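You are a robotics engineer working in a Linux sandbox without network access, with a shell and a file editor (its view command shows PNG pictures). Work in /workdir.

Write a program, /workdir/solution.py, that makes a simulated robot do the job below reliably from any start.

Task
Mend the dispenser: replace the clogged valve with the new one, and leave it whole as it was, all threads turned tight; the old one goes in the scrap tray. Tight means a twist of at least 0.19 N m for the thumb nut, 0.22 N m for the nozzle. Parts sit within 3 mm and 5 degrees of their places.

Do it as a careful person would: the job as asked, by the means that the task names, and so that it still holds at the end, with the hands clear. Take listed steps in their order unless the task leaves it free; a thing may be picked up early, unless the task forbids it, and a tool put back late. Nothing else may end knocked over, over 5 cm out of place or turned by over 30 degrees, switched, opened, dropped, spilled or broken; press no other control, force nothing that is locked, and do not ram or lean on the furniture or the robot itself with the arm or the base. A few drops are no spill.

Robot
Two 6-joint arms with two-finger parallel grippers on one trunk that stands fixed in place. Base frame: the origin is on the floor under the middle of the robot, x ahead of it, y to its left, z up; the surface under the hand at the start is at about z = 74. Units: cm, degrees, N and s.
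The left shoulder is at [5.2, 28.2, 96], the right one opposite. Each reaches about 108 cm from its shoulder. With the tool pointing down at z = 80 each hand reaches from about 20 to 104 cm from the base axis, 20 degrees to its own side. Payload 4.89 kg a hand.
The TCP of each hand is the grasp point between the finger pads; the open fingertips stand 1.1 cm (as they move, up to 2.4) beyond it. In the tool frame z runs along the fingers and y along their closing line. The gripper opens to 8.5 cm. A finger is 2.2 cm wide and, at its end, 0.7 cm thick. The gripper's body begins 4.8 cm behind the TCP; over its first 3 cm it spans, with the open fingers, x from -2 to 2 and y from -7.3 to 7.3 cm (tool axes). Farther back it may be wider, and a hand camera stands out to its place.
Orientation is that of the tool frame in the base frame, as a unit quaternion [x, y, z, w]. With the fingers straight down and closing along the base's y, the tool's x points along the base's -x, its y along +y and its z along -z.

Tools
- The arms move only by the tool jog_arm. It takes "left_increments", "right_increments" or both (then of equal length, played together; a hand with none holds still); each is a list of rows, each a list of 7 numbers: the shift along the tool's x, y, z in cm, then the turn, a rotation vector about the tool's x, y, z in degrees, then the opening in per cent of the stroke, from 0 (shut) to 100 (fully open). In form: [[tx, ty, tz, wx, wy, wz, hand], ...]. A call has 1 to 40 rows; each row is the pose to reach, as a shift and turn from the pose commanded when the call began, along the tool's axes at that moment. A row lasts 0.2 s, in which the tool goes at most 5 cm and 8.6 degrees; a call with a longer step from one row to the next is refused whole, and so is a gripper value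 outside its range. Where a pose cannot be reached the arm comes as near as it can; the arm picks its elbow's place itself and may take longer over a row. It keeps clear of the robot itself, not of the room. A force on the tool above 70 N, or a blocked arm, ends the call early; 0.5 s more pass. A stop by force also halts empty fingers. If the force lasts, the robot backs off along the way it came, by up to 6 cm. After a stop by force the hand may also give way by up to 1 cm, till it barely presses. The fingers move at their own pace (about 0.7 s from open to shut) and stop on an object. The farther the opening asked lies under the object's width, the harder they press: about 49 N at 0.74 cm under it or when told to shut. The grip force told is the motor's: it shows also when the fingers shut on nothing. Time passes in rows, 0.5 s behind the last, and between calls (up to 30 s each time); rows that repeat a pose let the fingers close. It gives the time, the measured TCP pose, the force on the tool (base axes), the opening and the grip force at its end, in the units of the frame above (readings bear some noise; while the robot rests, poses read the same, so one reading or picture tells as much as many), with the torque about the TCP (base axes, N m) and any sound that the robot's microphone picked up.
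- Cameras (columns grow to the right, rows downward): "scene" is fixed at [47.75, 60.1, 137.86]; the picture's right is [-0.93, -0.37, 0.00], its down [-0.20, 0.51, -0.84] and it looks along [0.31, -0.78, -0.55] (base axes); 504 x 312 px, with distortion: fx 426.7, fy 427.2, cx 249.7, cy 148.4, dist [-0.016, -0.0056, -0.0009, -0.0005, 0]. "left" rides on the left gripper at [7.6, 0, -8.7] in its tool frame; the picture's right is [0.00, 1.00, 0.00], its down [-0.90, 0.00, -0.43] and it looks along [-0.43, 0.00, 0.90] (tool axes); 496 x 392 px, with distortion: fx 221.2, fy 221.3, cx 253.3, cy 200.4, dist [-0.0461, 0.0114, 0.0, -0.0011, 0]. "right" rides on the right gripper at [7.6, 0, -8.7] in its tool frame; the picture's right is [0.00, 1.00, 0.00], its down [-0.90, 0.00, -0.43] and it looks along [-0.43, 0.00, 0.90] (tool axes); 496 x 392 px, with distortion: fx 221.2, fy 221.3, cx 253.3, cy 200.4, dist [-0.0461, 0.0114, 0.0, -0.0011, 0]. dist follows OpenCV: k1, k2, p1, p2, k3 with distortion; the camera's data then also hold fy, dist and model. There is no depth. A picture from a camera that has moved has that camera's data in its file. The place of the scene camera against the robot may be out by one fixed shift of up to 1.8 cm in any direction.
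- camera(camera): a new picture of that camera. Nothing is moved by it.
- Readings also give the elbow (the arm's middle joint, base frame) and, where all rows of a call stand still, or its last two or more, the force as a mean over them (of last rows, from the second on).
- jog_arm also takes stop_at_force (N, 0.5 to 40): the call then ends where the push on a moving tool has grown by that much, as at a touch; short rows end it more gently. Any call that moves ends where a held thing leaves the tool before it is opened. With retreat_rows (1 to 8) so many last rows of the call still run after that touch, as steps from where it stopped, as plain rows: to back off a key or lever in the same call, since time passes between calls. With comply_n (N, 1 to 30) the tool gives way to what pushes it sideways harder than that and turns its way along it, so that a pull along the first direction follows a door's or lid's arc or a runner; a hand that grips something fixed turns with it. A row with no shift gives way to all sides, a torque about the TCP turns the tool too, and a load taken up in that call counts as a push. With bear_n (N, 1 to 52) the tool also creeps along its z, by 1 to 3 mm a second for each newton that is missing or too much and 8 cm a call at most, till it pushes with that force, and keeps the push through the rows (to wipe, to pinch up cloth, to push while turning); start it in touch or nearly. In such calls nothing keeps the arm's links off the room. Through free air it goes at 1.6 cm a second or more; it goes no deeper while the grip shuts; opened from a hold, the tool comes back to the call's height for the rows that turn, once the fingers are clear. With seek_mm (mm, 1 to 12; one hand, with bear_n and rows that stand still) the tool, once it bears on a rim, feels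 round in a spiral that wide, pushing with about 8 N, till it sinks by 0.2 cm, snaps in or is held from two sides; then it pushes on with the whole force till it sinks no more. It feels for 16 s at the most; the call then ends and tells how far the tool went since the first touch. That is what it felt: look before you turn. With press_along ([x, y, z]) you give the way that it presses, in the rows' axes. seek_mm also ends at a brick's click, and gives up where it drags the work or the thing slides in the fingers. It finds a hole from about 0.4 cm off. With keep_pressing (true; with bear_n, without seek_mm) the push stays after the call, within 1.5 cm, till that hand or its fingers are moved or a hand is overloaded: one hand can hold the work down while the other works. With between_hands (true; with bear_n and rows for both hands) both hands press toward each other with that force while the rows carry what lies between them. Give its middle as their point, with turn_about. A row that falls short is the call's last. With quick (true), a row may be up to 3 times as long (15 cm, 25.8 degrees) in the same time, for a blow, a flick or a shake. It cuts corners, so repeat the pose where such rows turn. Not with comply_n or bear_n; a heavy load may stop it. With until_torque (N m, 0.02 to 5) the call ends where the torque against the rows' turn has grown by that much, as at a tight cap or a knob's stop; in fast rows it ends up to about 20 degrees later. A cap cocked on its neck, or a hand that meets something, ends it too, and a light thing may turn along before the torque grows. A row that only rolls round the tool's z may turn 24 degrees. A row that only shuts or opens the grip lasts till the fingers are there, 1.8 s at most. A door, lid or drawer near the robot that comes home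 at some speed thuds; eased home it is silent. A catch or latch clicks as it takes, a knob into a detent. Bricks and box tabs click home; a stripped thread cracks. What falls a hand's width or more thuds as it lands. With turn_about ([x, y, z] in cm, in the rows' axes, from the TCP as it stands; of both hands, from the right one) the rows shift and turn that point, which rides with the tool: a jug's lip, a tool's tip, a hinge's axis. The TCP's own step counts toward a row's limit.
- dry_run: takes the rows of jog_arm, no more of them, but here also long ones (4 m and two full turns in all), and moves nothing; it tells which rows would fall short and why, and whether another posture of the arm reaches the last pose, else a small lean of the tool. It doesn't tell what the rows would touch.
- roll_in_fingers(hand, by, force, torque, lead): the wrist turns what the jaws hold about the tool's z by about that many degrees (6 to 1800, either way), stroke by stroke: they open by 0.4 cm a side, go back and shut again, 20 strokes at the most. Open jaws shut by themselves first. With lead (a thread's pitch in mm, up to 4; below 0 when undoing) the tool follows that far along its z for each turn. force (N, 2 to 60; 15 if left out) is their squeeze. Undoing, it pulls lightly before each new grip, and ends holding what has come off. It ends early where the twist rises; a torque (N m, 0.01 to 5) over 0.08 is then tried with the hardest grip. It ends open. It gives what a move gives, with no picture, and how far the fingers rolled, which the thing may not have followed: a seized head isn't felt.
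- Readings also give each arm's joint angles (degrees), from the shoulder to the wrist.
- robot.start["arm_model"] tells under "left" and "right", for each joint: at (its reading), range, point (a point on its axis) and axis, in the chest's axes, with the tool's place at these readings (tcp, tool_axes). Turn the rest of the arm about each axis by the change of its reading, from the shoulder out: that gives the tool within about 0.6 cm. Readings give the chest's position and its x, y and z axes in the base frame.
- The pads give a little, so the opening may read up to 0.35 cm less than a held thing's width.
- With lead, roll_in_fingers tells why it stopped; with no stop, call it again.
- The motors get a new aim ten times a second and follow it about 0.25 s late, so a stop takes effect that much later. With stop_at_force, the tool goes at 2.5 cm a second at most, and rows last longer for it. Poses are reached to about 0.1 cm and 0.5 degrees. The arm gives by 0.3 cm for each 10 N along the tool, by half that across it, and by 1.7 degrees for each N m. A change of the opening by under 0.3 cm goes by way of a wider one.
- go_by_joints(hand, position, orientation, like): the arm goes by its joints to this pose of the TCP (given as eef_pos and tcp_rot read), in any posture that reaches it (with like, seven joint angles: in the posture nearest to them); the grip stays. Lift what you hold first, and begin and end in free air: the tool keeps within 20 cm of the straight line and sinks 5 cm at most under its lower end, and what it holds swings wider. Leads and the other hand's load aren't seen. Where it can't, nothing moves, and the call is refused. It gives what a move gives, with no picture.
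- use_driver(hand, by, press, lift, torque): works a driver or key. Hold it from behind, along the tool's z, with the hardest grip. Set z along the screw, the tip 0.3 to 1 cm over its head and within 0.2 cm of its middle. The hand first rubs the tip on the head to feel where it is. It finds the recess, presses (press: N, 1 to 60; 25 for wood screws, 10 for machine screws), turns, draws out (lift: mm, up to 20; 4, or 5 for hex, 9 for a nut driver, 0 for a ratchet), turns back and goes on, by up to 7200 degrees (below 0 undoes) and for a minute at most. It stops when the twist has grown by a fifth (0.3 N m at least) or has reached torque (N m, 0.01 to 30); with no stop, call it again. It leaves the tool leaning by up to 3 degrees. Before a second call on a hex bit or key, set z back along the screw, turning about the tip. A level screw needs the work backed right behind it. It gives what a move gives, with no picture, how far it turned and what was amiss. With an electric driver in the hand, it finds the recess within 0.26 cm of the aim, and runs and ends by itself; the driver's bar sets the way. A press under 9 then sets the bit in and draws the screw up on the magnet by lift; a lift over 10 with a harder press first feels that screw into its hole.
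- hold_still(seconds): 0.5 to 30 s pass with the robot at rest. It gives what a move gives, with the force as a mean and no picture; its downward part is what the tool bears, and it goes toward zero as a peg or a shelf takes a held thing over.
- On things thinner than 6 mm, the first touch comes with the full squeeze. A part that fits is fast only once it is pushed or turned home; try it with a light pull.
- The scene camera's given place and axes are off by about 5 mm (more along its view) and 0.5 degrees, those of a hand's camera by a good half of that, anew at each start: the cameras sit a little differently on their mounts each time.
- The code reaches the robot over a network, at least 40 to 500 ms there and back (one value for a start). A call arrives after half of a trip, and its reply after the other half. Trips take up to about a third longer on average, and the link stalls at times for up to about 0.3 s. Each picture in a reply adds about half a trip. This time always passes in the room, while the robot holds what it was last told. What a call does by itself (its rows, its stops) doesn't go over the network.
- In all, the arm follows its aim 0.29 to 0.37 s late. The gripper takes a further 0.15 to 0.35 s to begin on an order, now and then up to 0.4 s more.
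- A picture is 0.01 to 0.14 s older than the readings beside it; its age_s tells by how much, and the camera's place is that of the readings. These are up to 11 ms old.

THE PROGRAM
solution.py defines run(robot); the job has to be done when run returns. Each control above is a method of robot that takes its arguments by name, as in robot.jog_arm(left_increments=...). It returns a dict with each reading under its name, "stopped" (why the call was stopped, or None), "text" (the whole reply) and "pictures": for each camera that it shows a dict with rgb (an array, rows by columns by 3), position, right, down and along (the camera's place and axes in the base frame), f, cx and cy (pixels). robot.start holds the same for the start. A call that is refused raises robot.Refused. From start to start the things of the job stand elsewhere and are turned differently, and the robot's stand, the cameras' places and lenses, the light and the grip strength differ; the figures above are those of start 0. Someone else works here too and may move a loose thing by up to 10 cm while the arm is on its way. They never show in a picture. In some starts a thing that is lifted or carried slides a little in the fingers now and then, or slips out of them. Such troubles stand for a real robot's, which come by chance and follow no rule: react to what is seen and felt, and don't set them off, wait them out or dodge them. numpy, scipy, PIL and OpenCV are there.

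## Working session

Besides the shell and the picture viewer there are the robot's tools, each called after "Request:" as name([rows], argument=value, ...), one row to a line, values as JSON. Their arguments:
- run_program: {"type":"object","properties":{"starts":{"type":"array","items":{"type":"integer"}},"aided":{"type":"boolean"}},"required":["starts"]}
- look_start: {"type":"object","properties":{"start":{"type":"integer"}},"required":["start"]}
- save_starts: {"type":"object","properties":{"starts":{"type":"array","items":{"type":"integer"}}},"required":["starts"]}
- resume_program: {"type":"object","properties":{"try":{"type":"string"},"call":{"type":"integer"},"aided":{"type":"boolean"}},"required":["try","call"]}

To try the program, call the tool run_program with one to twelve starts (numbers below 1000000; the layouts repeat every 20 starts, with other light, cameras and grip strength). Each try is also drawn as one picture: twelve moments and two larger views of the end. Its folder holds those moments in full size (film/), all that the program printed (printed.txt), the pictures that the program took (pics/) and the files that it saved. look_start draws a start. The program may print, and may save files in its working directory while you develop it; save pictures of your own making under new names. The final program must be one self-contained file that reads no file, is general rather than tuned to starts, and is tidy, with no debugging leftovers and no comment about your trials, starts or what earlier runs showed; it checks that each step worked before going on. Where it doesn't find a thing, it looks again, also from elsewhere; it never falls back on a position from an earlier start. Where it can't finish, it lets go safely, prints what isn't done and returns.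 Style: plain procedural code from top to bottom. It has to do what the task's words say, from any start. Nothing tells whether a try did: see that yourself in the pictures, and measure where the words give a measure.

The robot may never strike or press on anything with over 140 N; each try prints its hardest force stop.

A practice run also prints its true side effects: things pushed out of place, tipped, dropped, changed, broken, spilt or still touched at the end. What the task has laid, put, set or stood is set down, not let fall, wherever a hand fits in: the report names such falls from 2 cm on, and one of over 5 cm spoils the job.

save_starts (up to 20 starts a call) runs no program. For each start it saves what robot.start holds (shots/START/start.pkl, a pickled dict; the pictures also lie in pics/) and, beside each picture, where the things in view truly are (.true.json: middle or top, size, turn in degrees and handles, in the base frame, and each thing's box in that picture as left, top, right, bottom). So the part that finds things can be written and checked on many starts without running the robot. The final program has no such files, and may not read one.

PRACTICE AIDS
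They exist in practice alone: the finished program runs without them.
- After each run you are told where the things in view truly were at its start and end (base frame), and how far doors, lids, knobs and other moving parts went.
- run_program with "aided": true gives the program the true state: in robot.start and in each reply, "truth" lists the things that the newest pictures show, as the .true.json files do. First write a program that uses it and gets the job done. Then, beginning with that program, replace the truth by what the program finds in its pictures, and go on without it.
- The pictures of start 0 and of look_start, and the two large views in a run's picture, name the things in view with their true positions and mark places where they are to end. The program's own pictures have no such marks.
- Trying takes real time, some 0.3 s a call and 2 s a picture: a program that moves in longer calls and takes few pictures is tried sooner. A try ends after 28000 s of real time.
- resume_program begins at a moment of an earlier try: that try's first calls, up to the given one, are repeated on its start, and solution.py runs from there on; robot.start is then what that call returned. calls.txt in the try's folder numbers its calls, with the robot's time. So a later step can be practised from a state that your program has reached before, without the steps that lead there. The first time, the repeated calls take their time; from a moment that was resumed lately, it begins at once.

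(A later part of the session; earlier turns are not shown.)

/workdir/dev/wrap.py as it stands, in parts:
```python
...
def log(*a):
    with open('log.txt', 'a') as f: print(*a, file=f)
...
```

Request:
run_program(starts=[100,101,102,103,104,105,106,107,108,109,110,111], aided=true)

```text
start 100: the program ran to its end; ended at 2127 s after 796 calls; force stops 0; side effects: none; picture: runs/020_start100/film.png
truly, at the start (base frame, cm): water valve middle [73.0, -3.2, 79.5], turned -90.0 degrees; new valve middle [93.3, 17.0, 76.1], turned 40.0 degrees; clamp plate middle [73.0, 0.0, 82.0], turned -90.0 degrees; thumb nut middle [73.0, 6.4, 83.1], turned -90.0 degrees; thumb nut middle [73.0, -6.4, 83.1], turned -90.0 degrees; nozzle middle [73.0, 0.0, 85.3], turned -90.0 degrees; scrap top [82.8, -15.6, 74.4], turned -55.0 degrees; green plug middle [56.5, -43.1, 74.9], turned 0.0 degrees; brown plug middle [63.0, -43.1, 74.9], turned 0.0 degrees
truly, at the end (base frame, cm): water valve middle [73.0, -3.2, 79.5], turned -90.0 degrees; new valve middle [73.0, 3.2, 79.5], turned -20.0 degrees; clamp plate middle [73.0, 0.0, 82.0], turned -90.0 degrees; diffuser middle [72.4, -3.7, 84.0], turned -102.0 degrees; thumb nut middle [73.0, 6.4, 83.1], turned 55.0 degrees; thumb nut middle [73.0, -6.4, 83.1], turned 40.0 degrees; nozzle middle [78.0, 17.4, 76.9], turned -160.0 degrees; clogged valve middle [83.4, -16.0, 76.5], turned -46.0 degrees; scrap top [82.8, -15.6, 74.4], turned -55.0 degrees; scrap tray middle [82.8, -15.6, 75.4], turned -55.0 degrees; brown plug middle [63.0, -43.1, 74.9], turned 0.0 degrees; red plug middle [69.5, -43.1, 74.9], turned 0.0 degrees; green plug middle [56.5, -43.1, 74.9], turned 0.0 degrees; yellow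 plug middle [76.0, -43.1, 74.9], turned 0.0 degrees; leaflet middle [104.1, -10.1, 87.3], turned -99.0 degrees
Stopped, since too many mishaps for practice. Not done: fitting the new valve and putting the dispenser together.

start 101: the program ran to its end; ended at 1144 s after 426 calls; force stops 0; side effects: none; picture: runs/020_start101/film.png
truly, at the start (base frame, cm): new valve middle [73.2, 25.3, 76.1], turned -159.0 degrees; clamp plate middle [73.0, 5.0, 82.0], turned -90.0 degrees; thumb nut middle [73.0, 11.4, 83.1], turned -90.0 degrees; thumb nut middle [73.0, -1.4, 83.1], turned -90.0 degrees; nozzle middle [73.0, 5.0, 85.3], turned -90.0 degrees; scrap top [85.1, -6.3, 74.4], turned -124.0 degrees; brown plug middle [63.0, -38.1, 74.9], turned 0.0 degrees; red plug middle [69.5, -38.1, 74.9], turned 0.0 degrees; green plug middle [56.5, -38.1, 74.9], turned 0.0 degrees; yellow plug middle [76.0, -38.1, 74.9], turned 0.0 degrees
truly, at the end (base frame, cm): clamp plate middle [73.1, 5.1, 82.0], turned -90.0 degrees; thumb nut middle [73.0, -1.4, 83.1], turned 57.0 degrees; thumb nut middle [73.0, 11.4, 83.1], turned 101.0 degrees; nozzle middle [73.0, 5.0, 85.3], turned -175.0 degrees; clogged valve middle [85.5, -6.6, 75.5], turned -23.0 degrees; scrap top [85.1, -6.3, 74.4], turned -124.0 degrees; scrap tray middle [85.1, -6.3, 75.4], turned -124.0 degrees; leaflet middle [105.3, -7.3, 87.3], turned -88.0 degrees
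The valve is replaced, and the dispenser is whole and tight.

start 102: the program ran to its end; ended at 1488 s after 529 calls; force stops 0; side effects: none; picture: runs/020_start102/film.png
truly, at the start (base frame, cm): new valve middle [73.7, 30.2, 76.1], turned -32.0 degrees; clamp plate middle [68.0, 10.0, 82.0], turned -90.0 degrees; thumb nut middle [68.0, 16.4, 83.1], turned -90.0 degrees; thumb nut middle [68.0, 3.6, 83.1], turned -90.0 degrees; nozzle middle [68.0, 10.0, 85.3], turned -90.0 degrees; scrap top [62.4, -7.9, 74.4], turned -110.0 degrees; scrap tray middle [62.4, -7.9, 75.4], turned -110.0 degrees; green plug middle [51.5, -33.1, 74.9], turned 0.0 degrees; brown plug middle [58.0, -33.1, 74.9], turned 0.0 degrees; red plug middle [64.5, -33.1, 74.9], turned 0.0 degrees; yellow plug middle [71.0, -33.1, 74.9], turned 0.0 degrees
truly, at the end (base frame, cm): clamp plate middle [68.0, 10.0, 82.0], turned -90.0 degrees; thumb nut middle [68.0, 16.4, 83.1], turned -165.0 degrees; thumb nut middle [68.0, 3.6, 83.1], turned 156.0 degrees; nozzle middle [68.0, 10.0, 85.3], turned -5.0 degrees; clogged valve middle [62.5, -7.9, 76.5], turned -23.0 degrees; scrap top [62.4, -7.9, 74.4], turned -110.0 degrees; scrap tray middle [62.4, -7.9, 75.4], turned -110.0 degrees; leaflet middle [96.9, -1.1, 87.3], turned -81.0 degrees
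The valve is replaced, and the dispenser is whole and tight.

start 103: the program ran to its end; ended at 1090 s after 379 calls; force stops 1, the hardest at 70 N; side effects: dh nut0 on the floor; dh clogged was dropped, not set down; picture: runs/020_start103/film.png
truly, at the start (base frame, cm): water valve middle [73.0, -3.2, 79.5], turned -90.0 degrees; new valve middle [72.5, 14.7, 76.1], turned -50.0 degrees; clamp plate middle [73.0, 0.0, 82.0], turned -90.0 degrees; thumb nut middle [73.0, 6.4, 83.1], turned -90.0 degrees; thumb nut middle [73.0, -6.4, 83.1], turned -90.0 degrees; nozzle middle [73.0, 0.0, 85.3], turned -90.0 degrees; scrap top [79.7, -22.0, 74.4], turned -73.0 degrees; green plug middle [56.5, -43.1, 74.9], turned 0.0 degrees; brown plug middle [63.0, -43.1, 74.9], turned 0.0 degrees; red plug middle [69.5, -43.1, 74.9], turned 0.0 degrees
truly, at the end (base frame, cm): clamp plate middle [73.0, 0.0, 82.0], turned -90.0 degrees; diffuser middle [67.4, 20.8, 74.9], turned -90.0 degrees; thumb nut middle [119.2, 85.0, 1.4], turned -97.0 degrees; thumb nut middle [73.0, -6.4, 83.1], turned -83.0 degrees; nozzle middle [62.4, -10.7, 76.9], turned 172.0 degrees; clogged valve middle [77.7, -19.1, 75.5], turned -73.0 degrees; scrap top [79.7, -22.0, 74.4], turned -73.0 degrees; scrap tray middle [79.7, -22.0, 75.4], turned -73.0 degrees; leaflet middle [100.0, 5.7, 87.3], turned -86.0 degrees; red plug middle [69.5, -43.1, 74.9], turned 0.0 degrees; yellow plug middle [76.0, -43.1, 74.9], turned 0.0 degrees; brown plug middle [63.0, -43.1, 74.9], turned 0.0 degrees; green plug middle [56.5, -43.1, 74.9], turned 0.0 degrees
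Stopped, since the thumb nut could not be handled: it slipped out of the fingers. Not done: fitting the new valve and putting the dispenser together.

start 104: the program ran to its end; ended at 980 s after 317 calls; force stops 0; side effects: dh clogged was dropped, not set down; picture: runs/020_start104/film.png
truly, at the start (base frame, cm): new valve middle [82.0, 18.3, 76.1], turned -61.0 degrees; clamp plate middle [73.0, 10.0, 82.0], turned -90.0 degrees; thumb nut middle [73.0, 16.4, 83.1], turned -90.0 degrees; thumb nut middle [73.0, 3.6, 83.1], turned -90.0 degrees; nozzle middle [73.0, 10.0, 85.3], turned -90.0 degrees; scrap top [73.1, -8.5, 74.4], turned 80.0 degrees; green plug middle [56.5, -33.1, 74.9], turned 0.0 degrees; brown plug middle [63.0, -33.1, 74.9], turned 0.0 degrees; red plug middle [69.5, -33.1, 74.9], turned 0.0 degrees; scrap tray middle [73.1, -8.5, 75.4], turned 80.0 degrees; yellow plug middle [76.0, -33.1, 74.9], turned 0.0 degrees
truly, at the end (base frame, cm): clamp plate middle [73.0, 10.0, 82.0], turned -90.0 degrees; thumb nut middle [73.0, 16.4, 83.1], turned 9.0 degrees; thumb nut middle [73.0, 3.6, 83.1], turned 37.0 degrees; nozzle middle [73.0, 10.0, 85.3], turned 172.0 degrees; clogged valve middle [73.2, -8.5, 76.5], turned -30.0 degrees; scrap top [73.1, -8.5, 74.4], turned 80.0 degrees; scrap tray middle [73.1, -8.5, 75.4], turned 80.0 degrees; leaflet middle [103.9, 11.7, 87.3], turned -98.0 degrees
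The valve is replaced, and the dispenser is whole and tight.

start 105: the program ran to its end; ended at 1254 s after 424 calls; force stops 0; side effects: none; picture: runs/020_start105/film.png
truly, at the start (base frame, cm): new valve middle [87.0, 24.3, 76.1], turned 4.0 degrees; clamp plate middle [78.0, 10.0, 82.0], turned -90.0 degrees; thumb nut middle [78.0, 16.4, 83.1], turned -90.0 degrees; thumb nut middle [78.0, 3.6, 83.1], turned -90.0 degrees; nozzle middle [78.0, 10.0, 85.3], turned -90.0 degrees; scrap top [86.3, -12.3, 74.4], turned -86.0 degrees; green plug middle [61.5, -33.1, 74.9], turned 0.0 degrees; brown plug middle [68.0, -33.1, 74.9], turned 0.0 degrees
truly, at the end (base frame, cm): clamp plate middle [78.0, 10.0, 82.0], turned -90.0 degrees; thumb nut middle [78.0, 16.4, 83.1], turned 0.0 degrees; thumb nut middle [78.0, 3.6, 83.1], turned -39.0 degrees; nozzle middle [78.0, 10.0, 85.3], turned 151.0 degrees; clogged valve middle [85.2, -9.7, 76.5], turned -26.0 degrees; scrap top [86.3, -12.3, 74.4], turned -86.0 degrees; scrap tray middle [86.3, -12.3, 75.4], turned -86.0 degrees; leaflet middle [107.9, 2.1, 87.3], turned -104.0 degrees
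The valve is replaced, and the dispenser is whole and tight.

start 106: the program ran to its end; ended at 296 s after 96 calls; force stops 0; side effects: dh nozzle on the floor; picture: runs/020_start106/film.png
truly, at the start (base frame, cm): new valve middle [77.2, -4.7, 76.1], turned -179.0 degrees; clamp plate middle [68.0, 5.0, 82.0], turned -90.0 degrees; thumb nut middle [68.0, 11.4, 83.1], turned -90.0 degrees; thumb nut middle [68.0, -1.4, 83.1], turned -90.0 degrees; nozzle middle [68.0, 5.0, 85.3], turned -90.0 degrees; scrap top [73.3, -19.1, 74.4], turned -96.0 degrees; green plug middle [51.5, -38.1, 74.9], turned 0.0 degrees; brown plug middle [58.0, -38.1, 74.9], turned 0.0 degrees; red plug middle [64.5, -38.1, 74.9], turned 0.0 degrees; scrap tray middle [73.3, -19.1, 75.4], turned -96.0 degrees; yellow plug middle [71.0, -38.1, 74.9], turned 0.0 degrees
truly, at the end (base frame, cm): water valve middle [68.0, 1.8, 79.5], turned -90.0 degrees; new valve middle [77.2, -4.7, 76.1], turned -179.0 degrees; clamp plate middle [68.0, 5.0, 82.0], turned -90.0 degrees; diffuser middle [68.0, 5.0, 83.3], turned -90.0 degrees; thumb nut middle [68.0, 11.4, 83.1], turned -90.0 degrees; thumb nut middle [68.0, -1.4, 83.1], turned -90.0 degrees; clogged valve middle [68.0, 8.2, 79.5], turned -90.0 degrees; scrap top [73.3, -19.1, 74.4], turned -96.0 degrees; leaflet middle [95.7, -5.3, 87.3], turned -88.0 degrees; scrap tray middle [73.3, -19.1, 75.4], turned -96.0 degrees; yellow plug middle [71.0, -38.1, 74.9], turned 0.0 degrees; red plug middle [64.5, -38.1, 74.9], turned 0.0 degrees; brown plug middle [58.0, -38.1, 74.9], turned 0.0 degrees
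Stopped, since the nozzle was not found. Not done: taking the dispenser apart; putting the clogged valve in the scrap tray; fitting the new valve and putting the dispenser together.

start 107: the program ran to its end; ended at 1497 s after 558 calls; force stops 0; side effects: none; picture: runs/020_start107/film.png
truly, at the start (base frame, cm): new valve middle [63.6, 19.9, 76.1], turned 138.0 degrees; clamp plate middle [68.0, 0.0, 82.0], turned -90.0 degrees; thumb nut middle [68.0, 6.4, 83.1], turned -90.0 degrees; thumb nut middle [68.0, -6.4, 83.1], turned -90.0 degrees; nozzle middle [68.0, 0.0, 85.3], turned -90.0 degrees; scrap top [72.5, -23.5, 74.4], turned -88.0 degrees; scrap tray middle [72.5, -23.5, 75.4], turned -88.0 degrees; brown plug middle [58.0, -43.1, 74.9], turned 0.0 degrees; red plug middle [64.5, -43.1, 74.9], turned 0.0 degrees; green plug middle [51.5, -43.1, 74.9], turned 0.0 degrees; yellow plug middle [71.0, -43.1, 74.9], turned 0.0 degrees
truly, at the end (base frame, cm): clamp plate middle [67.9, 0.1, 82.0], turned -90.0 degrees; thumb nut middle [68.0, 6.4, 83.1], turned 52.0 degrees; thumb nut middle [68.0, -6.4, 83.1], turned 23.0 degrees; nozzle middle [68.0, 0.0, 85.3], turned 168.0 degrees; clogged valve middle [72.7, -23.7, 76.5], turned -38.0 degrees; scrap top [72.5, -23.5, 74.4], turned -88.0 degrees; scrap tray middle [72.5, -23.5, 75.4], turned -88.0 degrees; leaflet middle [95.6, 1.3, 87.3], turned -79.0 degrees; green plug middle [51.5, -43.1, 74.9], turned 0.0 degrees
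The valve is replaced, and the dispenser is whole and tight.

start 108: the program ran to its end; ended at 263 s after 83 calls; force stops 0; side effects: dh nozzle on the floor; picture: runs/020_start108/film.png
truly, at the start (base frame, cm): new valve middle [69.6, 31.9, 76.1], turned -78.0 degrees; clamp plate middle [68.0, 10.0, 82.0], turned -90.0 degrees; thumb nut middle [68.0, 16.4, 83.1], turned -90.0 degrees; thumb nut middle [68.0, 3.6, 83.1], turned -90.0 degrees; nozzle middle [68.0, 10.0, 85.3], turned -90.0 degrees; scrap top [66.6, -9.7, 74.4], turned -66.0 degrees; scrap tray middle [66.6, -9.7, 75.4], turned -66.0 degrees; green plug middle [51.5, -33.1, 74.9], turned 0.0 degrees; brown plug middle [58.0, -33.1, 74.9], turned 0.0 degrees; red plug middle [64.5, -33.1, 74.9], turned 0.0 degrees
truly, at the end (base frame, cm): water valve middle [68.0, 6.8, 79.5], turned -90.0 degrees; new valve middle [69.6, 31.9, 76.1], turned -78.0 degrees; clamp plate middle [68.0, 10.0, 82.0], turned -90.0 degrees; diffuser middle [68.0, 10.0, 83.3], turned -90.0 degrees; thumb nut middle [68.0, 16.4, 83.1], turned -90.0 degrees; thumb nut middle [68.0, 3.6, 83.1], turned -90.0 degrees; nozzle middle [31.9, -43.9, 1.8], turned 161.0 degrees; clogged valve middle [68.0, 13.2, 79.5], turned -90.0 degrees; scrap top [66.6, -9.7, 74.4], turned -66.0 degrees; leaflet middle [94.0, -0.7, 87.3], turned -99.0 degrees; scrap tray middle [66.6, -9.7, 75.4], turned -66.0 degrees; red plug middle [64.5, -33.1, 74.9], turned 0.0 degrees
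Stopped, since the nozzle was not found. Not done: taking the dispenser apart; putting the clogged valve in the scrap tray; fitting the new valve and putting the dispenser together.

start 109: the program ran to its end; ended at 1170 s after 389 calls; force stops 1, the hardest at 74 N; side effects: none; picture: runs/020_start109/film.png
truly, at the start (base frame, cm): new valve middle [77.4, 4.5, 76.1], turned -78.0 degrees; clamp plate middle [68.0, 0.0, 82.0], turned -90.0 degrees; thumb nut middle [68.0, 6.4, 83.1], turned -90.0 degrees; thumb nut middle [68.0, -6.4, 83.1], turned -90.0 degrees; nozzle middle [68.0, 0.0, 85.3], turned -90.0 degrees; scrap top [69.8, -18.6, 74.4], turned -87.0 degrees; scrap tray middle [69.8, -18.6, 75.4], turned -87.0 degrees; brown plug middle [58.0, -43.1, 74.9], turned 0.0 degrees; red plug middle [64.5, -43.1, 74.9], turned 0.0 degrees; green plug middle [51.5, -43.1, 74.9], turned 0.0 degrees; yellow plug middle [71.0, -43.1, 74.9], turned 0.0 degrees
truly, at the end (base frame, cm): clamp plate middle [68.1, 0.0, 82.0], turned -90.0 degrees; thumb nut middle [68.0, 6.4, 83.1], turned -15.0 degrees; thumb nut middle [68.0, -6.4, 83.1], turned 36.0 degrees; nozzle middle [68.0, 0.0, 85.3], turned -156.0 degrees; clogged valve middle [69.9, -18.5, 76.5], turned -37.0 degrees; scrap top [69.8, -18.6, 74.4], turned -87.0 degrees; scrap tray middle [69.8, -18.6, 75.4], turned -87.0 degrees; leaflet middle [97.9, 2.2, 87.3], turned -81.0 degrees; green plug middle [51.5, -43.1, 74.9], turned 0.0 degrees
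The valve is replaced, and the dispenser is whole and tight.

start 110: the program ran to its end; ended at 989 s after 337 calls; force stops 0; side effects: none; picture: runs/020_start110/film.png
truly, at the start (base frame, cm): new valve middle [74.4, 18.0, 76.1], turned 9.0 degrees; clamp plate middle [78.0, 5.0, 82.0], turned -90.0 degrees; thumb nut middle [78.0, 11.4, 83.1], turned -90.0 degrees; thumb nut middle [78.0, -1.4, 83.1], turned -90.0 degrees; nozzle middle [78.0, 5.0, 85.3], turned -90.0 degrees; scrap top [85.0, -14.7, 74.4], turned -78.0 degrees; green plug middle [61.5, -38.1, 74.9], turned 0.0 degrees; brown plug middle [68.0, -38.1, 74.9], turned 0.0 degrees
truly, at the end (base frame, cm): clamp plate middle [78.0, 5.0, 82.0], turned -90.0 degrees; thumb nut middle [78.0, 11.4, 83.1], turned -166.0 degrees; thumb nut middle [78.0, -1.4, 83.1], turned 27.0 degrees; nozzle middle [78.0, 5.0, 85.3], turned 168.0 degrees; clogged valve middle [85.7, -15.1, 76.5], turned -27.0 degrees; scrap top [85.0, -14.8, 74.4], turned -78.0 degrees; scrap tray middle [85.0, -14.8, 75.4], turned -78.0 degrees; leaflet middle [109.4, 1.8, 87.3], turned -84.0 degrees
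The valve is replaced, and the dispenser is whole and tight.

start 111: the program ran to its end; ended at 1053 s after 376 calls; force stops 0; side effects: none; picture: runs/020_start111/film.png
truly, at the start (base frame, cm): new valve middle [78.6, -1.2, 76.1], turned -120.0 degrees; clamp plate middle [63.0, 0.0, 82.0], turned -90.0 degrees; thumb nut middle [63.0, 6.4, 83.1], turned -90.0 degrees; thumb nut middle [63.0, -6.4, 83.1], turned -90.0 degrees; nozzle middle [63.0, 0.0, 85.3], turned -90.0 degrees; scrap top [64.2, -20.9, 74.4], turned -96.0 degrees; scrap tray middle [64.2, -20.9, 75.4], turned -96.0 degrees; yellow plug middle [66.0, -43.1, 74.9], turned 0.0 degrees; red plug middle [59.5, -43.1, 74.9], turned 0.0 degrees; brown plug middle [53.0, -43.1, 74.9], turned 0.0 degrees; green plug middle [46.5, -43.1, 74.9], turned 0.0 degrees
truly, at the end (base frame, cm): clamp plate middle [63.0, 0.1, 82.0], turned -90.0 degrees; thumb nut middle [63.0, -6.4, 83.1], turned 54.0 degrees; thumb nut middle [63.0, 6.4, 83.1], turned -179.0 degrees; nozzle middle [63.0, 0.0, 85.3], turned 162.0 degrees; clogged valve middle [64.1, -20.9, 76.5], turned -39.0 degrees; scrap top [64.2, -20.9, 74.4], turned -96.0 degrees; scrap tray middle [64.2, -20.9, 75.4], turned -96.0 degrees; leaflet middle [94.6, -4.2, 87.3], turned -96.0 degrees; green plug middle [46.5, -43.1, 74.9], turned 0.0 degrees; brown plug middle [53.0, -43.1, 74.9], turned 0.0 degrees
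The valve is replaced, and the dispenser is whole and tight.
```

```bash
cd /workdir; cat > dev/ev.sh <<'EOF'
#!/bin/bash
# events of runs
for s in "$@"; do echo == $s; grep -E "DROP|MISHAP|IDENT|UNFIN|MOVED|CRASH|SEATED False|GRIP.*(False|down [1-9][0-9])" runs/$s/log.txt | grep -v -E "IDENT scrap tray" | sed -E 's/ +/ /g; s/\[ /[/g; s/([0-9]\.[0-9])[0-9]([] ] ?[-0-9])/\1\2/g; s/\| [a-z ]+/| /; s/MISHAP it slipped out of the fingers/slip/' | cut -c1-120; done
EOF
chmod +x dev/ev.sh; dev/ev.sh 020_start100 020_start103 020_start106 020_start108 020_start109
```

```text
== 020_start100
 IDENT new valve [93.2 17.0 76.0 12.5 0. ] 1.08 | [93.3, 17.0, 76.1] y40.0 t0
 DROP nozzle [63.8 12.6 80.7 ]
 slip
 IDENT nozzle [67.3 10.4 77.1 141.4 11.7] 0.79 | [67.4, 10.4, 77.2] y-159.0 t10
 IDENT nozzle [77.9 17.3 76.8 1.55 0. ] 0.98 | [78.0, 17.4, 76.9] y-160.0 t0
 DROP diffuser [72.9 0.07 87.48]
 slip
 MISHAP it is out of reach
 MISHAP it is out of reach
 IDENT diffuser [69.6 -9.1 75.3 -169.4 0. ] 0.24 | [73.0, 0.0, 83.3] y-92.0 t0
 IDENT diffuser [76.9 -1.8 75.7 181.0 90. ] 0.29 | [73.0, 0.0, 83.3] y-92.0 t0
 IDENT diffuser [72.9 -0. 83.4 89.9 0. ] 0.65 | [73.0, 0.0, 83.3] y-92.0 t0
 DROP thumb nut [72.9 -6.3 87.18]
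 slip
 IDENT thumb nut [72.9 -6.4 83.7 89.9 0. ] 1.20 | [73.0, -6.4, 83.7] y74.0 t0
 DROP clamp plate [63.7 8.25 84.84]
 slip
 IDENT clamp plate [63.6 8.4 74.3 90.0 0. ] 1.16 | [63.6, 8.4, 74.4] y-90.0 t0
 IDENT clogged valve [83.4 -15.9 76.4 70.6 0. ] 1.19 | [83.4, -16.0, 76.5] y-46.0 t0
 DROP clamp plate [69.2 3.3 89.81]
 slip
 IDENT clamp plate [66.6 4.05 74.8 -85.3 -0.7] 1.05 | [66.6, 4.1, 74.8] y-85.0 t172
 GRIP clamp plate [66.1 10.1 76.6 -85.3 -5. ] open 6.0 down -4 False
 GRIP clamp plate [66.0 10.1 76.6 -85.2 -5. ] open 6.0 down -4 False
 slip
 IDENT clamp plate [59.9 -6.1 74.3 -90.5 0. ] 1.06 | [60.0, -6.1, 74.4] y-91.0 t180
 MISHAP the fingers met something
 IDENT clamp plate [63.1 0.37 74.3 89.2 0. ] 1.06 | None
 MISHAP it is not where it was
 IDENT diffuser [69.7 -12.6 75.0 29.8 0. ] 0.90 | [69.8, -12.7, 74.9] y-94.0 t0
 DROP diffuser [72.6 -1.1 89.7 ]
 slip
 IDENT diffuser [71.8 -3.8 84.1 112.9 36.1] 0.55 | [71.9, -3.8, 84.0] y-94.0 t35
 IDENT diffuser [69.6 -9.1 75.3 -168.4 0. ] 0.23 | [71.9, -3.8, 84.0] y-94.0 t35
 IDENT diffuser [77.2 -3.3 75.7 409.4 90. ] 0.13 | [72.4, -3.7, 84.0] y-102.0 t38
 IDENT diffuser [75.0 7.49 75.7 277.0 90. ] 0.31 | [72.4, -3.7, 84.0] y-102.0 t38
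 IDENT diffuser [78.3 18.2 74.7 112.8 0. ] 0.31 | None
 IDENT diffuser [76.7 -9.1 75.9 66.5 90. ] 0.31 | [72.4, -3.7, 84.0] y-102.0 t38
 IDENT diffuser [72.3 -3.7 84. 96.4 40.4] 0.54 | [72.4, -3.7, 84.0] y-102.0 t38
 IDENT diffuser [79.7 -5.5 75.5 217.5 90. ] 0.14 | [72.4, -3.7, 84.0] y-102.0 t38
 IDENT diffuser [71.1 8.55 75.3 33.1 180. ] 0.20 | [72.4, -3.7, 84.0] y-102.0 t38
 MISHAP it is out of reach
 IDENT diffuser [76.7 -1.1 75.7 200.6 90. ] 0.23 | [72.4, -3.7, 84.0] y-102.0 t38
 IDENT diffuser [69.2 -8.9 75.6 353.2 90. ] 0.23 | [72.4, -3.7, 84.0] y-102.0 t38
 IDENT diffuser [76.4 15.9 81.0 -137.1 90. ] 0.11 | [72.4, -3.7, 84.0] y-102.0 t38
 IDENT diffuser [75.0 8.33 75.6 297.1 90. ] 0.26 | [72.4, -3.7, 84.0] y-102.0 t38
 IDENT diffuser [72.3 -3.7 84.0 98.0 40.3] 0.54 | [72.4, -3.7, 84.0] y-102.0 t38
 IDENT diffuser [78.1 18.1 74.8 -155.0 0. ] 0.34 | None
 IDENT diffuser [79.6 -5.6 75.3 212.9 90. ] 0.14 | [72.4, -3.7, 84.0] y-102.0 t38
 IDENT diffuser [73.7 -4.4 81.4 442.4 170.3] 0.25 | [72.4, -3.7, 84.0] y-102.0 t38
 IDENT diffuser [78.2 18. 74.8 72.6 0. ] 0.33 | None
 IDENT diffuser [68.9 9.0 75.6 181.8 90. ] 0.25 | [72.4, -3.7, 84.0] y-102.0 t38
 IDENT diffuser [78.0 17.5 81.0 231.1 90. ] 0.14 | [72.4, -3.7, 84.0] y-102.0 t38
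 IDENT diffuser [78.1 18.4 74.8 -27.0 0. ] 0.27 | None
 MISHAP it is out of reach
 IDENT diffuser [69.5 -9.0 75.4 -169.5 0. ] 0.23 | [72.4, -3.7, 84.0] y-102.0 t38
 IDENT diffuser [80.0 20.2 75.4 381.4 90. ] 0.20 | None
 IDENT diffuser [76.2 16.0 80.7 145.8 180. ] 0.11 | [72.4, -3.7, 84.0] y-102.0 t38
 IDENT diffuser [75.0 7.52 75.7 277.8 90. ] 0.28 | [72.4, -3.7, 84.0] y-102.0 t38
 IDENT diffuser [72.3 -4.1 83.8 268.2 120.2] 0.45 | [72.4, -3.7, 84.0] y-102.0 t38
 IDENT diffuser [78.0 18.2 74.7 -54.9 0. ] 0.33 | None
 IDENT diffuser [73.1 0.09 80.4 80.7 0. ] 0.15 | [72.4, -3.7, 84.0] y-102.0 t38
 IDENT diffuser [74.1 -4.4 81.5 30.2 117.5] 0.29 | [72.4, -3.7, 84.0] y-102.0 t38
 IDENT diffuser [79.9 -5.6 75.3 220.3 90. ] 0.13 | [72.4, -3.7, 84.0] y-102.0 t38
 IDENT diffuser [81.9 16.5 75.5 321.9 90. ] 0.12 | None
 IDENT diffuser [68.9 9.09 75.6 181.0 90. ] 0.28 | [72.4, -3.7, 84.0] y-102.0 t38
 IDENT diffuser [76.3 18.9 80.7 -20.2 0. ] 0.15 | [72.4, -3.7, 84.0] y-102.0 t38
 MISHAP it is out of reach
 IDENT diffuser [77.0 0.31 75.6 193.2 90. ] 0.19 | [72.4, -3.7, 84.0] y-102.0 t38
 IDENT diffuser [69.6 -9.1 75.3 190.1 0. ] 0.23 | [72.4, -3.7, 84.0] y-102.0 t38
 IDENT diffuser [78.1 18.5 74.9 37.5 180. ] 0.22 | None
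 IDENT diffuser [75.1 8.33 75.6 297.5 90. ] 0.29 | [72.4, -3.7, 84.0] y-102.0 t38
 IDENT diffuser [72.3 -3.7 84.0 101.7 38.5] 0.48 | [72.4, -3.7, 84.0] y-102.0 t38
 IDENT diffuser [78.1 18.0 74.8 -179.8 0. ] 0.30 | None
 IDENT diffuser [79.6 -5.4 75.3 207.5 90. ] 0.14 | None
 IDENT diffuser [73.7 -4.5 81.3 440.9 175.9] 0.25 | [72.4, -3.7, 84.0] y-102.0 t38
 IDENT diffuser [74.4 8.9 75.7 295.2 90. ] 0.11 | [72.4, -3.7, 84.0] y-102.0 t38
 IDENT diffuser [81.8 16.5 75.3 321.5 90. ] 0.14 | None
 IDENT diffuser [68.8 9.04 75.7 180.6 90. ] 0.27 | [72.4, -3.7, 84.0] y-102.0 t38
 IDENT diffuser [77.8 17.7 81.0 158.0 90. ] 0.20 | [72.4, -3.7, 84.0] y-102.0 t38
 MISHAP it is out of reach
 IDENT diffuser [76.2 16.0 80.7 14.3 180. ] 0.10 | [72.4, -3.7, 84.0] y-102.0 t38
 IDENT diffuser [69.2 -8.6 75.7 -1.9 90. ] 0.25 | [72.4, -3.7, 84.0] y-102.0 t38
 IDENT diffuser [77.9 18.8 75.1 -32.9 0. ] 0.30 | None
 IDENT diffuser [75.0 7.54 75.7 277.8 90. ] 0.33 | [72.4, -3.7, 84.0] y-102.0 t38
 IDENT diffuser [72.3 -4.1 83.7 267.8 119.4] 0.46 | [72.4, -3.7, 84.0] y-102.0 t38
 IDENT diffuser [78.2 18.1 74.7 27.0 0. ] 0.33 | None
 IDENT diffuser [79.7 -5.6 75.4 217.7 90. ] 0.15 | [72.4, -3.7, 84.0] y-102.0 t38
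 IDENT diffuser [80.1 -0.1 75.0 -62.0 180. ] 0.20 | [72.4, -3.7, 84.0] y-102.0 t38
 IDENT diffuser [72.2 9.4 75.7 250.0 90. ] 0.19 | [72.4, -3.7, 84.0] y-102.0 t38
 IDENT diffuser [78.7 17.9 74.9 -16.9 0. ] 0.29 | None
 IDENT diffuser [69.0 8.89 75.7 0.86 90. ] 0.22 | [72.4, -3.7, 84.0] y-102.0 t38
 IDENT diffuser [77.2 18.1 81.1 236.5 90. ] 0.15 | [72.4, -3.7, 84.0] y-102.0 t38
 MISHAP it is out of reach
 UNFINISHED too many mishaps for practice
== 020_start103
 IDENT new valve [72.4 14.6 76.0 -128.5 0. ] 1.26 | [72.5, 14.7, 76.1] y-50.0 t0
 DROP thumb nut [75.1 9.35 87.28]
 slip
 IDENT thumb nut [76.1 9.6 74.9 -132.2 0. ] 1.02 | [76.1, 9.6, 75.3] y156.0 t180
 DROP clogged valve [74.9 -18.8 91.16]
 slip
 IDENT clogged valve [77.6 -19.1 75.5 17.1 90. ] 0.72 | [77.7, -19.1, 75.5] y-73.0 t90
 MISHAP it does not get tight
 IDENT thumb nut [72.8 -4.1 85.1 242.8 90. ] 0.35 | [73.0, -6.4, 83.1] y-83.0 t0
 IDENT thumb nut [74.2 -11.6 75.1 265.5 90. ] 0.11 | [73.0, -6.4, 83.1] y-83.0 t0
 IDENT thumb nut [75.1 -9.5 75.5 70.4 90. ] 0.12 | [73.0, -6.4, 83.1] y-83.0 t0
 IDENT thumb nut [72.9 -6.3 83.1 249.2 0.1 ] 1.25 | [73.0, -6.4, 83.1] y-83.0 t0
 DROP thumb nut [72.9 -6.2 87.87]
 slip
 IDENT thumb nut [73. -6.3 83.1 207.0 0.69] 1.21 | [73.0, -6.4, 83.1] y-83.0 t0
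 MISHAP the hand met something on its way
 slip
 IDENT thumb nut [72.9 -6.3 83.6 323.6 178.7] 0.86 | [73.0, -6.4, 83.1] y-83.0 t0
 GRIP thumb nut [72.5 -6.6 85.1 33.2 -20. ] open 4.2 down 70 True
 GRIP thumb nut [72.5 -6.6 85.1 33.2 -20. ] open 4.2 down 70 True
 slip
 IDENT thumb nut [72.9 -6.3 83.6 323.6 178.0] 0.85 | [73.0, -6.4, 83.1] y-83.0 t0
 GRIP thumb nut [72.5 -6.6 85.1 33.1 -20. ] open 4.2 down 70 True
 GRIP thumb nut [72.5 -6.6 85.1 33.1 -20. ] open 4.2 down 70 True
 slip
 IDENT thumb nut [73.0 -6.3 83.1 191.1 1.73] 1.21 | [73.0, -6.4, 83.1] y-83.0 t0
 slip
 IDENT thumb nut [73. -6.3 83.1 191.9 0.74] 1.20 | [73.0, -6.4, 83.1] y-83.0 t0
 slip
 IDENT thumb nut [72.9 -6.3 83.1 247.0 0.73] 1.19 | [73.0, -6.4, 83.1] y-83.0 t0
 UNFINISHED the thumb nut could not be handled: it slipped out of the fingers
== 020_start106
 IDENT new valve [77.1 -4.6 76.0 91.8 0. ] 1.31 | [77.2, -4.7, 76.1] y-179.0 t0
 DROP nozzle [64.9 21.9 79.76]
 slip
 IDENT nozzle [71.7 -1.7 76.1 446.5 104. ] 0.33 | [107.9, 78.7, 1.8] y3.0 t105
 IDENT nozzle [66.3 13.4 76.2 362.2 104. ] 0.21 | [107.9, 78.7, 1.8] y3.0 t105
 IDENT nozzle [68.1 13.4 76.3 171.0 104. ] 0.23 | [107.9, 78.7, 1.8] y3.0 t105
 IDENT nozzle [72.1 -0.2 81.3 113.5 104. ] 0.25 | [107.9, 78.7, 1.8] y3.0 t105
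 IDENT nozzle [69.8 -0.9 77.2 -170.2 0. ] 0.21 | [107.9, 78.7, 1.8] y3.0 t105
 UNFINISHED the nozzle was not found
== 020_start108
 IDENT new valve [69.6 31.8 76.0 -45.1 0. ] 1.23 | [69.6, 31.9, 76.1] y-78.0 t0
 DROP nozzle [65.5 18.8 88.49]
 slip
 IDENT nozzle [68.0 17.0 76.1 -4.5 104. ] 0.28 | [31.9, -43.9, 1.8] y161.0 t105
 IDENT nozzle [69.8 4.84 76.2 80.9 104. ] 0.21 | [31.9, -43.9, 1.8] y161.0 t105
 IDENT nozzle [67.7 2.15 76.1 -163.9 104. ] 0.19 | [31.9, -43.9, 1.8] y161.0 t105
 UNFINISHED the nozzle was not found
== 020_start109
 IDENT new valve [77.3 4.52 76.1 70.6 0. ] 1.20 | [77.4, 4.5, 76.1] y-78.0 t0
 DROP nozzle [61.5 6.75 84.74]
 slip
 IDENT nozzle [58.9 6.73 76.9 117.0 0. ] 1.11 | [59.0, 6.7, 76.9] y-137.0 t0
 DROP thumb nut [67.9 6.36 87.39]
 slip
 IDENT thumb nut [67.9 6.39 83.7 89.9 0. ] 1.39 | [68.0, 6.4, 83.7] y70.0 t0
 DROP thumb nut [67.9 6.49 87.96]
 slip
 IDENT thumb nut [67.9 6.4 83.7 89.9 0. ] 1.36 | [68.0, 6.4, 83.7] y54.0 t0
 IDENT clogged valve [69.8 -18.5 76.5 147.5 0. ] 1.28 | [69.9, -18.5, 76.5] y-37.0 t0
 DROP thumb nut [57.6 -0.7 81.74]
 slip
 IDENT thumb nut [58.7 -13.4 74.7 315.3 1.75] 1.21 | [58.8, -13.4, 74.7] y55.0 t0
 DROP thumb nut [58.8 -13.4 79.07]
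 slip
 IDENT thumb nut [53.3 0.09 74.7 -40.9 0. ] 1.34 | [53.4, 0.1, 74.7] y55.0 t0
 slip
 IDENT thumb nut [67.9 -6.4 83.1 388.0 0.65] 1.12 | [68.0, -6.4, 83.1] y36.0 t0
 slip
 IDENT thumb nut [56.5 3.76 74.7 169.0 0. ] 1.28 | [56.6, 3.7, 74.7] y28.0 t0
 DROP diffuser [64.8 -1.5 89.55]
 slip
 IDENT diffuser [58.7 -3.0 74.9 117.0 0. ] 0.91 | [58.7, -3.0, 74.9] y-82.0 t0
```

```bash
cd /workdir; awk '/SEATED True clamp/{c++} c>=1' runs/020_start103/log.txt | grep -v -E "regrip|PIC|peer|LIKELY" | sed -E 's/ +/ /g; s/\[ /[/g' | cut -c1-150 | sed -n '16,75p'
```

```text
193 turn<tighten<fit 570.5 [72.97 -6.36 85.33] y-192 l0 j7 -166 F [0.0, 0.8, -0.6] T 0.02 g 2.57 
195 turn<tighten<fit 581.3 [72.98 -6.37 85.28] y-193 l0 j7 -166 F [-0.3, 0.7, 0.0] T 0.01 g 2.57 
197 turn<tighten<fit 591.9 [73.05 -6.38 85.32] y-193 l-0 j7 -166 F [3.6, -0.9, 0.6] T 0.03 g 2.52 
199 turn<tighten<fit 603.0 [72.98 -6.36 85.36] y-192 l-0 j7 -166 F [-0.4, 0.7, 0.3] T 0.02 g 2.51 
201 turn<tighten<fit 613.8 [72.96 -6.35 85.32] y-192 l0 j7 -166 F [0.1, 0.8, 0.2] T 0.04 g 2.53 
203 turn<tighten<fit 623.5 [72.99 -6.34 85.33] y-56 l-0 j7 -29 F [0.2, 1.1, 0.8] T -0.12 g 2.51 STOP row 11 : the torque grew by the amount asked; 
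205 turn<tighten<fit 632.6 [72.99 -6.34 85.42] y-70 l-0 j7 -44 F [0.5, 0.1, -0.3] T -0.09 g 2.51 STOP row 12 : the torque grew by the amount asked; 
 TIGHT thumb nut [73.0, -6.4, 83.1] y-83.0 t0
206 set_fingers<fit 634.3 [73. -6.34 85.43] y-70 l-0 j7 -43 F [-0.6, 0.1, 0.2] T 0.01 g 3.7 
 SEATED True thumb nut dz -0.01 1.48 | thumb nut [73.0, -6.4, 83.1] y-83.0 t0
 GRIP thumb nut [76.13 9.81 76.9 -105.09 -5. ] open 4.2 down -5 True
209 travel<pick 643.6 [76.04 9.85 83.85] y-105 l-5 j7 -92 F [0.2, 0.2, -0.1] T 0.03 g 8.53 
 CONFIRM True thumb nut [76.09 9.7 74.95 -132.23 0. ] 0.99 | thumb nut [76.1, 9.6, 75.3] y156.0 t180
 GRIP thumb nut [76.13 9.83 76.9 -105.09 -5. ] open 4.2 down -5 True
211 travel<pick 646.2 [76.12 9.84 85.66] y-105 l-5 j7 -92 F [0.2, -0.7, 0.3] T -0.01 g 4.19 
212 feel<pick 651.1 [76.1 9.75 76.93] y-105 l-5 j7 -92 F [0.9, 0.4, 0.2] T -0.02 g 4.19 
213 set_fingers<pick 653.0 [76.12 9.76 77.04] y-105 l-5 j7 -92 F [2.1, -1.6, 3.9] T 0.0 g 2.55 
214 travel<lower_and_release<set_aside 657.4 [75.15 19.95 78.79] y-105 l-5 j7 -100 F [0.4, 0.2, -1.0] T 0.0 g 2.55 INHAND [-0.04 -0.01 -0.26] t180
215 feel<lower_and_release<set_aside 660.1 [75.12 19.94 76.48] y-105 l-5 j7 -100 F [0.2, -0.6, 1.7] T 0.01 g 2.55 STOP row 10 : the force on the tool 
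216 set_fingers<let_go<lower_and_release 661.9 [75.12 19.94 76.48] y-105 l-5 j7 -100 F [-0.4, -0.4, -0.2] T 0.04 g 3.77 
 CONFIRM True thumb nut [75.13 19.98 74.74 -105.09 0. ] 1.44 | thumb nut [75.1, 19.8, 74.7] y154.0 t180
 GRIP thumb nut [75.13 19.98 76.68 -105.09 0. ] open 4.2 down 0 True
219 travel<pick 667.1 [75.13 19.93 83.67] y-105 l-0 j7 -98 F [0.2, 0.2, -0.2] T 0.01 g 8.53 
 CONFIRM True thumb nut [75.16 20. 74.74 -105.09 0. ] 1.20 | thumb nut [75.1, 19.8, 74.7] y154.0 t180
 GRIP thumb nut [75.16 20. 76.68 -105.09 0. ] open 4.2 down 0 True
221 travel<pick 670.1 [75.12 19.96 83.2 ] y-105 l-0 j7 -98 F [0.0, 0.3, 0.1] T -0.01 g 4.14 
222 feel<pick 674.0 [75.12 20.06 76.67] y-105 l-0 j7 -98 F [0.7, -0.4, 0.6] T 0.03 g 4.14 
223 set_fingers<pick 675.9 [75.12 20.06 76.67] y-105 l-0 j7 -98 F [-0.5, 0.1, -0.4] T 0.01 g 2.57 
224 travel<fit 679.4 [72.94 6.45 87.88] y-105 l-0 j7 -87 F [-0.3, -0.9, -0.6] T 0.03 g 2.57 INHAND [-0.25 0.03 -0.06] t180
225 feel<fit 681.2 [72.91 6.44 86.86] y-105 l-0 j7 -87 F [0.5, -0.3, 0.8] T -0.01 g 2.57 STOP row 6 : the force on the tool changed by as m INHAND [-0
226 fit 688.2 [73.12 6.68 85.05] y-105 l-0 j7 -87 F [-0.2, 0.1, 0.6] T 0.04 g 2.57 STOP row 2 : it sank and bears again, or is held f ['the left tool 
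227 fit 689.2 [73.11 6.68 85.23] y-105 l0 j7 -87 F [0.2, -0.4, 0.3] T -0.01 g 2.57 INHAND [-0.18 0.04 -0.01] t180
228 feel<fit 690.5 [73.12 6.7 85.05] y-105 l-0 j7 -87 F [-0.4, -0.4, 0.5] T -0.02 g 2.57 STOP row 2 : the force on the tool changed by as m INHAND [-0
229 start_thread<fit 693.9 [73.14 6.39 85.07] y-212 l0 j7 166 F [1.9, -8.2, -0.5] T -0.01 g 2.52 INHAND [-0.18 -0.03 -0.07] t180
230 start_thread<fit 694.9 [73.15 6.4 85.07] y-211 l0 j7 166 F [2.4, -7.7, 0.6] T 0.03 g 2.52 INHAND [-0.19 -0.01 -0.07] t180
231 turn<start_thread<fit 698.7 [73.21 6.49 85.01] y-183 l0 j7 -166 F [3.0, -5.9, 3.4] T 0.04 g 2.52 INHAND [-0.21 -0. -0.13] t180
232 start_thread<fit 699.9 [73.21 6.49 85.01] y-184 l0 j7 -166 F [2.2, -6.8, 2.7] T 0.0 g 2.52 INHAND [-0.21 -0. -0.13] t180
233 comes_free<start_thread<fit 701.7 [73.2 6.49 85.02] y-184 l0 j7 -166 F [2.3, -6.6, -2.2] T 0.03 g 2.52 INHAND [-0.2 -0. -0.12] t180
235 turn<tighten<fit 712.7 [73.04 6.48 85.23] y-183 l-0 j7 -166 F [-1.2, -4.0, 1.4] T 0.02 g 2.52 
237 turn<tighten<fit 723.9 [73.03 6.49 85.21] y-183 l-0 j7 -166 F [-2.6, -2.6, 2.6] T 0.04 g 2.52 
239 turn<tighten<fit 735.0 [73.04 6.51 85.21] y-184 l0 j7 -166 F [-2.0, -3.1, 0.1] T -0.03 g 2.52 
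241 turn<tighten<fit 746.2 [73.03 6.5 85.21] y-183 l0 j7 -166 F [-1.1, -4.0, 2.1] T 0.0 g 2.52 
243 turn<tighten<fit 757.5 [73.03 6.49 85.22] y-183 l-0 j7 -166 F [-3.8, -3.2, 2.8] T 0.0 g 2.52 
245 turn<tighten<fit 768.5 [73.02 6.49 85.2 ] y-183 l-0 j7 -166 F [-2.0, -3.2, 0.3] T 0.0 g 2.52 
247 turn<tighten<fit 779.5 [73.04 6.51 85.2 ] y-184 l-0 j7 -166 F [-1.8, -3.6, 2.0] T 0.03 g 2.52 
249 turn<tighten<fit 790.6 [73.05 6.5 85.19] y-184 l-0 j7 -166 F [-2.0, -4.5, 1.3] T 0.03 g 2.52 
251 turn<tighten<fit 801.8 [73.02 6.49 85.23] y-183 l-0 j7 -166 F [-0.4, -5.0, 0.2] T -0.01 g 2.52 
253 turn<tighten<fit 813.1 [73.03 6.48 85.23] y-184 l-0 j7 -166 F [-2.8, -6.1, 2.1] T 0.03 g 2.52 
255 turn<tighten<fit 824.0 [73.07 6.49 85.2 ] y-183 l0 j7 -166 F [-1.1, -5.4, 2.5] T 0.05 g 2.52 
257 turn<tighten<fit 835.1 [73.04 6.49 85.21] y-184 l-0 j7 -166 F [-1.0, -4.8, 2.3] T 0.03 g 2.52 
 MISHAP it does not get tight
258 837.2 [73.04 6.49 85.21] y-184 l-0 j7 -166 F [-1.6, -4.0, 0.7] T 0.03 g 2.52 
 IDENT thumb nut [72.86 -4.14 85.1 242.82 90. ] 0.35 | thumb nut [73.0, -6.4, 83.1] y-83.0 t0
 IDENT thumb nut [74.24 -11.68 75.1 265.58 90. ] 0.11 | thumb nut [73.0, -6.4, 83.1] y-83.0 t0
 IDENT thumb nut [75.12 -9.56 75.59 70.4 90. ] 0.12 | thumb nut [73.0, -6.4, 83.1] y-83.0 t0
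 IDENT thumb nut [72.99 -6.37 83.13 249.21 0.1 ] 1.25 | thumb nut [73.0, -6.4, 83.1] y-83.0 t0
 GRIP thumb nut [72.99 -6.37 85.07 33.62 0. ] open 4.2 down 0 True
287 travel<pick 904.8 [73.03 -6.42 92.08] y34 l-0 j7 60 F [-0.4, 0.3, -1.3] T -0.02 g 8.5 
 CONFIRM True thumb nut [72.97 -6.34 83.13 249.21 0.1 ] 1.53 | thumb nut [73.0, -6.4, 83.1] y-83.0 t0
 GRIP thumb nut [72.97 -6.34 85.07 33.62 0. ] open 4.2 down 0 True
```

```bash
cd /workdir; awk '/IDENT thumb nut \[ 53.3/{c++} c>=1' runs/020_start109/log.txt | grep -v -E "regrip|PIC|peer" | sed -E 's/ +/ /g; s/\[ /[/g' | cut -c1-170 | sed -n '1,48p'
```

```text
 IDENT thumb nut [53.34 0.09 74.74 -40.97 0. ] 1.34 | thumb nut [53.4, 0.1, 74.7] y55.0 t0
 GRIP thumb nut [53.34 0.09 76.68 28.89 0. ] open 4.2 down 0 True
254 travel<pick 759.5 [53.39 0.13 83.58] y29 l0 j7 58 F [0.1, -0.2, 0.9] T 0.01 g 8.52 
 CONFIRM True thumb nut [53.35 0.08 74.74 -40.97 0. ] 1.37 | thumb nut [53.4, 0.1, 74.7] y55.0 t0
 GRIP thumb nut [53.35 0.08 76.68 28.89 0. ] open 4.2 down 0 True
256 travel<pick 762.4 [53.41 0.1 83.19] y29 l0 j7 58 F [0.5, -0.1, -0.3] T 0.01 g 4.21 
257 feel<pick 766.3 [53.49 0.03 76.73] y29 l0 j7 58 F [-0.5, 0.0, 0.3] T -0.02 g 4.21 
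258 set_fingers<pick 768.2 [53.48 0.02 76.73] y29 l0 j7 58 F [0.5, -0.5, 0.0] T 0.01 g 2.6 
259 travel<fit 771.7 [67.87 -6.38 87.97] y29 l0 j7 57 F [0.3, -0.5, -0.6] T 0.03 g 2.6 INHAND [0.07 0.01 0.03] t0
260 feel<fit 774.5 [68.03 -6.37 85.7 ] y29 l0 j7 57 F [-1.1, 0.5, -0.1] T 0.01 g 2.6 STOP row 10 : the force on the tool changed by as INHAND [0.04 -0.01 0.06] t0
261 start_thread<fit 776.4 [68. -6.42 85.75] y-223 l-0 j7 166 F [0.0, 0.2, -2.4] T -0.47 g 2.56 INHAND [-0.01 -0.01 0.11] t0
262 start_thread<fit 777.5 [68. -6.42 85.75] y-222 l-0 j7 166 F [-2.1, -1.1, 1.4] T -0.35 g 2.56 INHAND [-0.01 -0.01 0.11] t0
263 turn<start_thread<fit 781.4 [68.01 -6.41 85.65] y-194 l-0 j7 -166 F [-3.3, 2.5, 4.5] T 0.0 g 2.56 INHAND [-0.01 -0. 0.01] t0
264 start_thread<fit 782.5 [68.01 -6.41 85.65] y-194 l-0 j7 -166 F [-3.9, 2.5, 4.2] T 0.03 g 2.56 INHAND [-0.01 0. 0.01] t0
265 comes_free<start_thread<fit 784.5 [68.01 -6.42 85.65] y-194 l-0 j7 -166 F [-0.6, -0.8, -2.4] T -0.02 g 2.56 INHAND [-0.01 -0. 0.01] t0
267 turn<tighten<fit 795.5 [68.01 -6.42 85.23] y-194 l-0 j7 -166 F [-4.3, 0.6, 1.5] T 0.04 g 2.56 
269 turn<tighten<fit 806.6 [68.12 -6.42 85.17] y-194 l0 j7 -166 F [3.6, -4.8, 0.6] T 0.01 g 2.56 
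271 turn<tighten<fit 818.7 [68.03 -6.41 85.12] y-194 l0 j7 -166 F [-0.1, -0.9, -0.1] T 0.0 g 2.59 
273 turn<tighten<fit 828.9 [67.98 -6.39 85.16] y-194 l-0 j7 -166 F [-3.9, 0.3, 0.8] T 0.0 g 2.59 
275 turn<tighten<fit 839.6 [68. -6.42 85.31] y-194 l0 j7 -166 F [-3.4, 1.8, 2.6] T -0.03 g 2.59 
277 turn<tighten<fit 849.8 [68.01 -6.39 85.31] y-41 l-0 j7 -13 F [1.2, -1.1, 0.4] T -0.08 g 2.54 STOP row 10 : the torque grew by the amount asked; 
279 turn<tighten<fit 860.4 [67.98 -6.34 85.32] y-71 l-0 j7 -43 F [-0.2, 0.2, 1.2] T -0.14 g 2.53 STOP row 22 : the torque grew by the amount asked; 
 TIGHT thumb nut [68.0, -6.4, 83.1] y35.0 t0
280 set_fingers<fit 862.5 [67.98 -6.35 85.32] y-71 l-0 j7 -43 F [-0.6, 0.0, -0.9] T 0.01 g 3.84 
 SEATED True thumb nut dz -0.04 1.41 | thumb nut [68.0, -6.4, 83.1] y36.0 t0
 GRIP thumb nut [58.7 -13.44 76.68 -0.02 0. ] open 4.2 down 0 True
283 travel<pick 870.0 [58.71 -13.48 83.81] y0 l0 j7 37 F [-0.6, -0.8, 0.4] T 0.0 g 8.53 
 CONFIRM True thumb nut [58.66 -13.52 74.74 40.37 0. ] 1.35 | thumb nut [58.7, -13.5, 74.7] y50.0 t0
 GRIP thumb nut [58.66 -13.52 76.68 -0.02 0. ] open 4.2 down 0 True
285 travel<pick 872.8 [58.74 -13.63 83.15] y-0 l-0 j7 36 F [-0.4, 0.9, 0.1] T -0.03 g 4.21 
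286 feel<pick 876.7 [58.86 -13.64 76.79] y-0 l-0 j7 36 F [0.5, 0.8, 0.1] T -0.01 g 4.21 
287 set_fingers<pick 878.6 [58.86 -13.63 76.78] y-0 l-0 j7 36 F [0.1, 0.1, -0.4] T -0.02 g 2.56 
288 travel<fit 883.1 [67.81 6.45 87.82] y-0 l-0 j7 19 F [-0.2, -0.8, 0.0] T 0.01 g 0.02 STOP row 17 : the held thing left the tool; the co INHAND [-0.24 -12.83 2.83] t0
 MISHAP it slipped out of the fingers
289 885.4 [67.8 6.44 87.82] y-0 l-0 j7 19 F [-0.1, 0.4, -0.8] T 0.0 g 0.02 
 LIKELY thumb nut 0.91[67 -5 85 95 0] 0.66[71 -13 75 96 90]
 IDENT thumb nut [67.94 -6.41 83.16 388.08 0.65] 1.12 | thumb nut [68.0, -6.4, 83.1] y36.0 t0
 GRIP thumb nut [67.95 -6.41 85.1 31.1 0. ] open 4.2 down 0 True
298 travel<pick 905.3 [67.85 -6.48 92.13] y31 l0 j7 59 F [1.2, 0.7, 0.3] T 0.0 g 8.52 
 CONFIRM True thumb nut [67.97 -6.41 83.16 388.08 0.65] 1.40 | thumb nut [68.0, -6.4, 83.1] y36.0 t0
 GRIP thumb nut [67.98 -6.41 85.1 31.1 0. ] open 4.2 down 0 True
300 travel<pick 908.0 [67.88 -6.24 88.66] y31 l0 j7 59 F [0.0, 0.1, 0.4] T 0.01 g 4.14 
301 feel<pick 910.5 [68.06 -6.34 85.06] y31 l0 j7 59 F [-0.1, 0.5, 0.4] T 0.01 g 4.14 
302 set_fingers<pick 912.4 [68.05 -6.36 84.97] y31 l0 j7 59 F [0.9, -1.7, -0.8] T -0.03 g 2.55 
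303 travel<fit 914.7 [68. -6.09 86.6 ] y31 l0 j7 59 F [-0.6, 1.0, 5.0] T -0.01 g 0.02 STOP row 6 : the force on the tool passed its limi ['stops so far: 1, the hardest at
 MISHAP it slipped out of the fingers
304 916.9 [67.99 -6.09 86.6 ] y31 l0 j7 59 F [-0.4, -0.9, 2.1] T -0.01 g 0.02 ['stops so far: 1, the hardest at 74 N'] 
 LIKELY thumb nut 1.38[57 4 75 169 0] 0.91[67 -6 85 -146 0] 0.62[70 -8 75 140 0]
```

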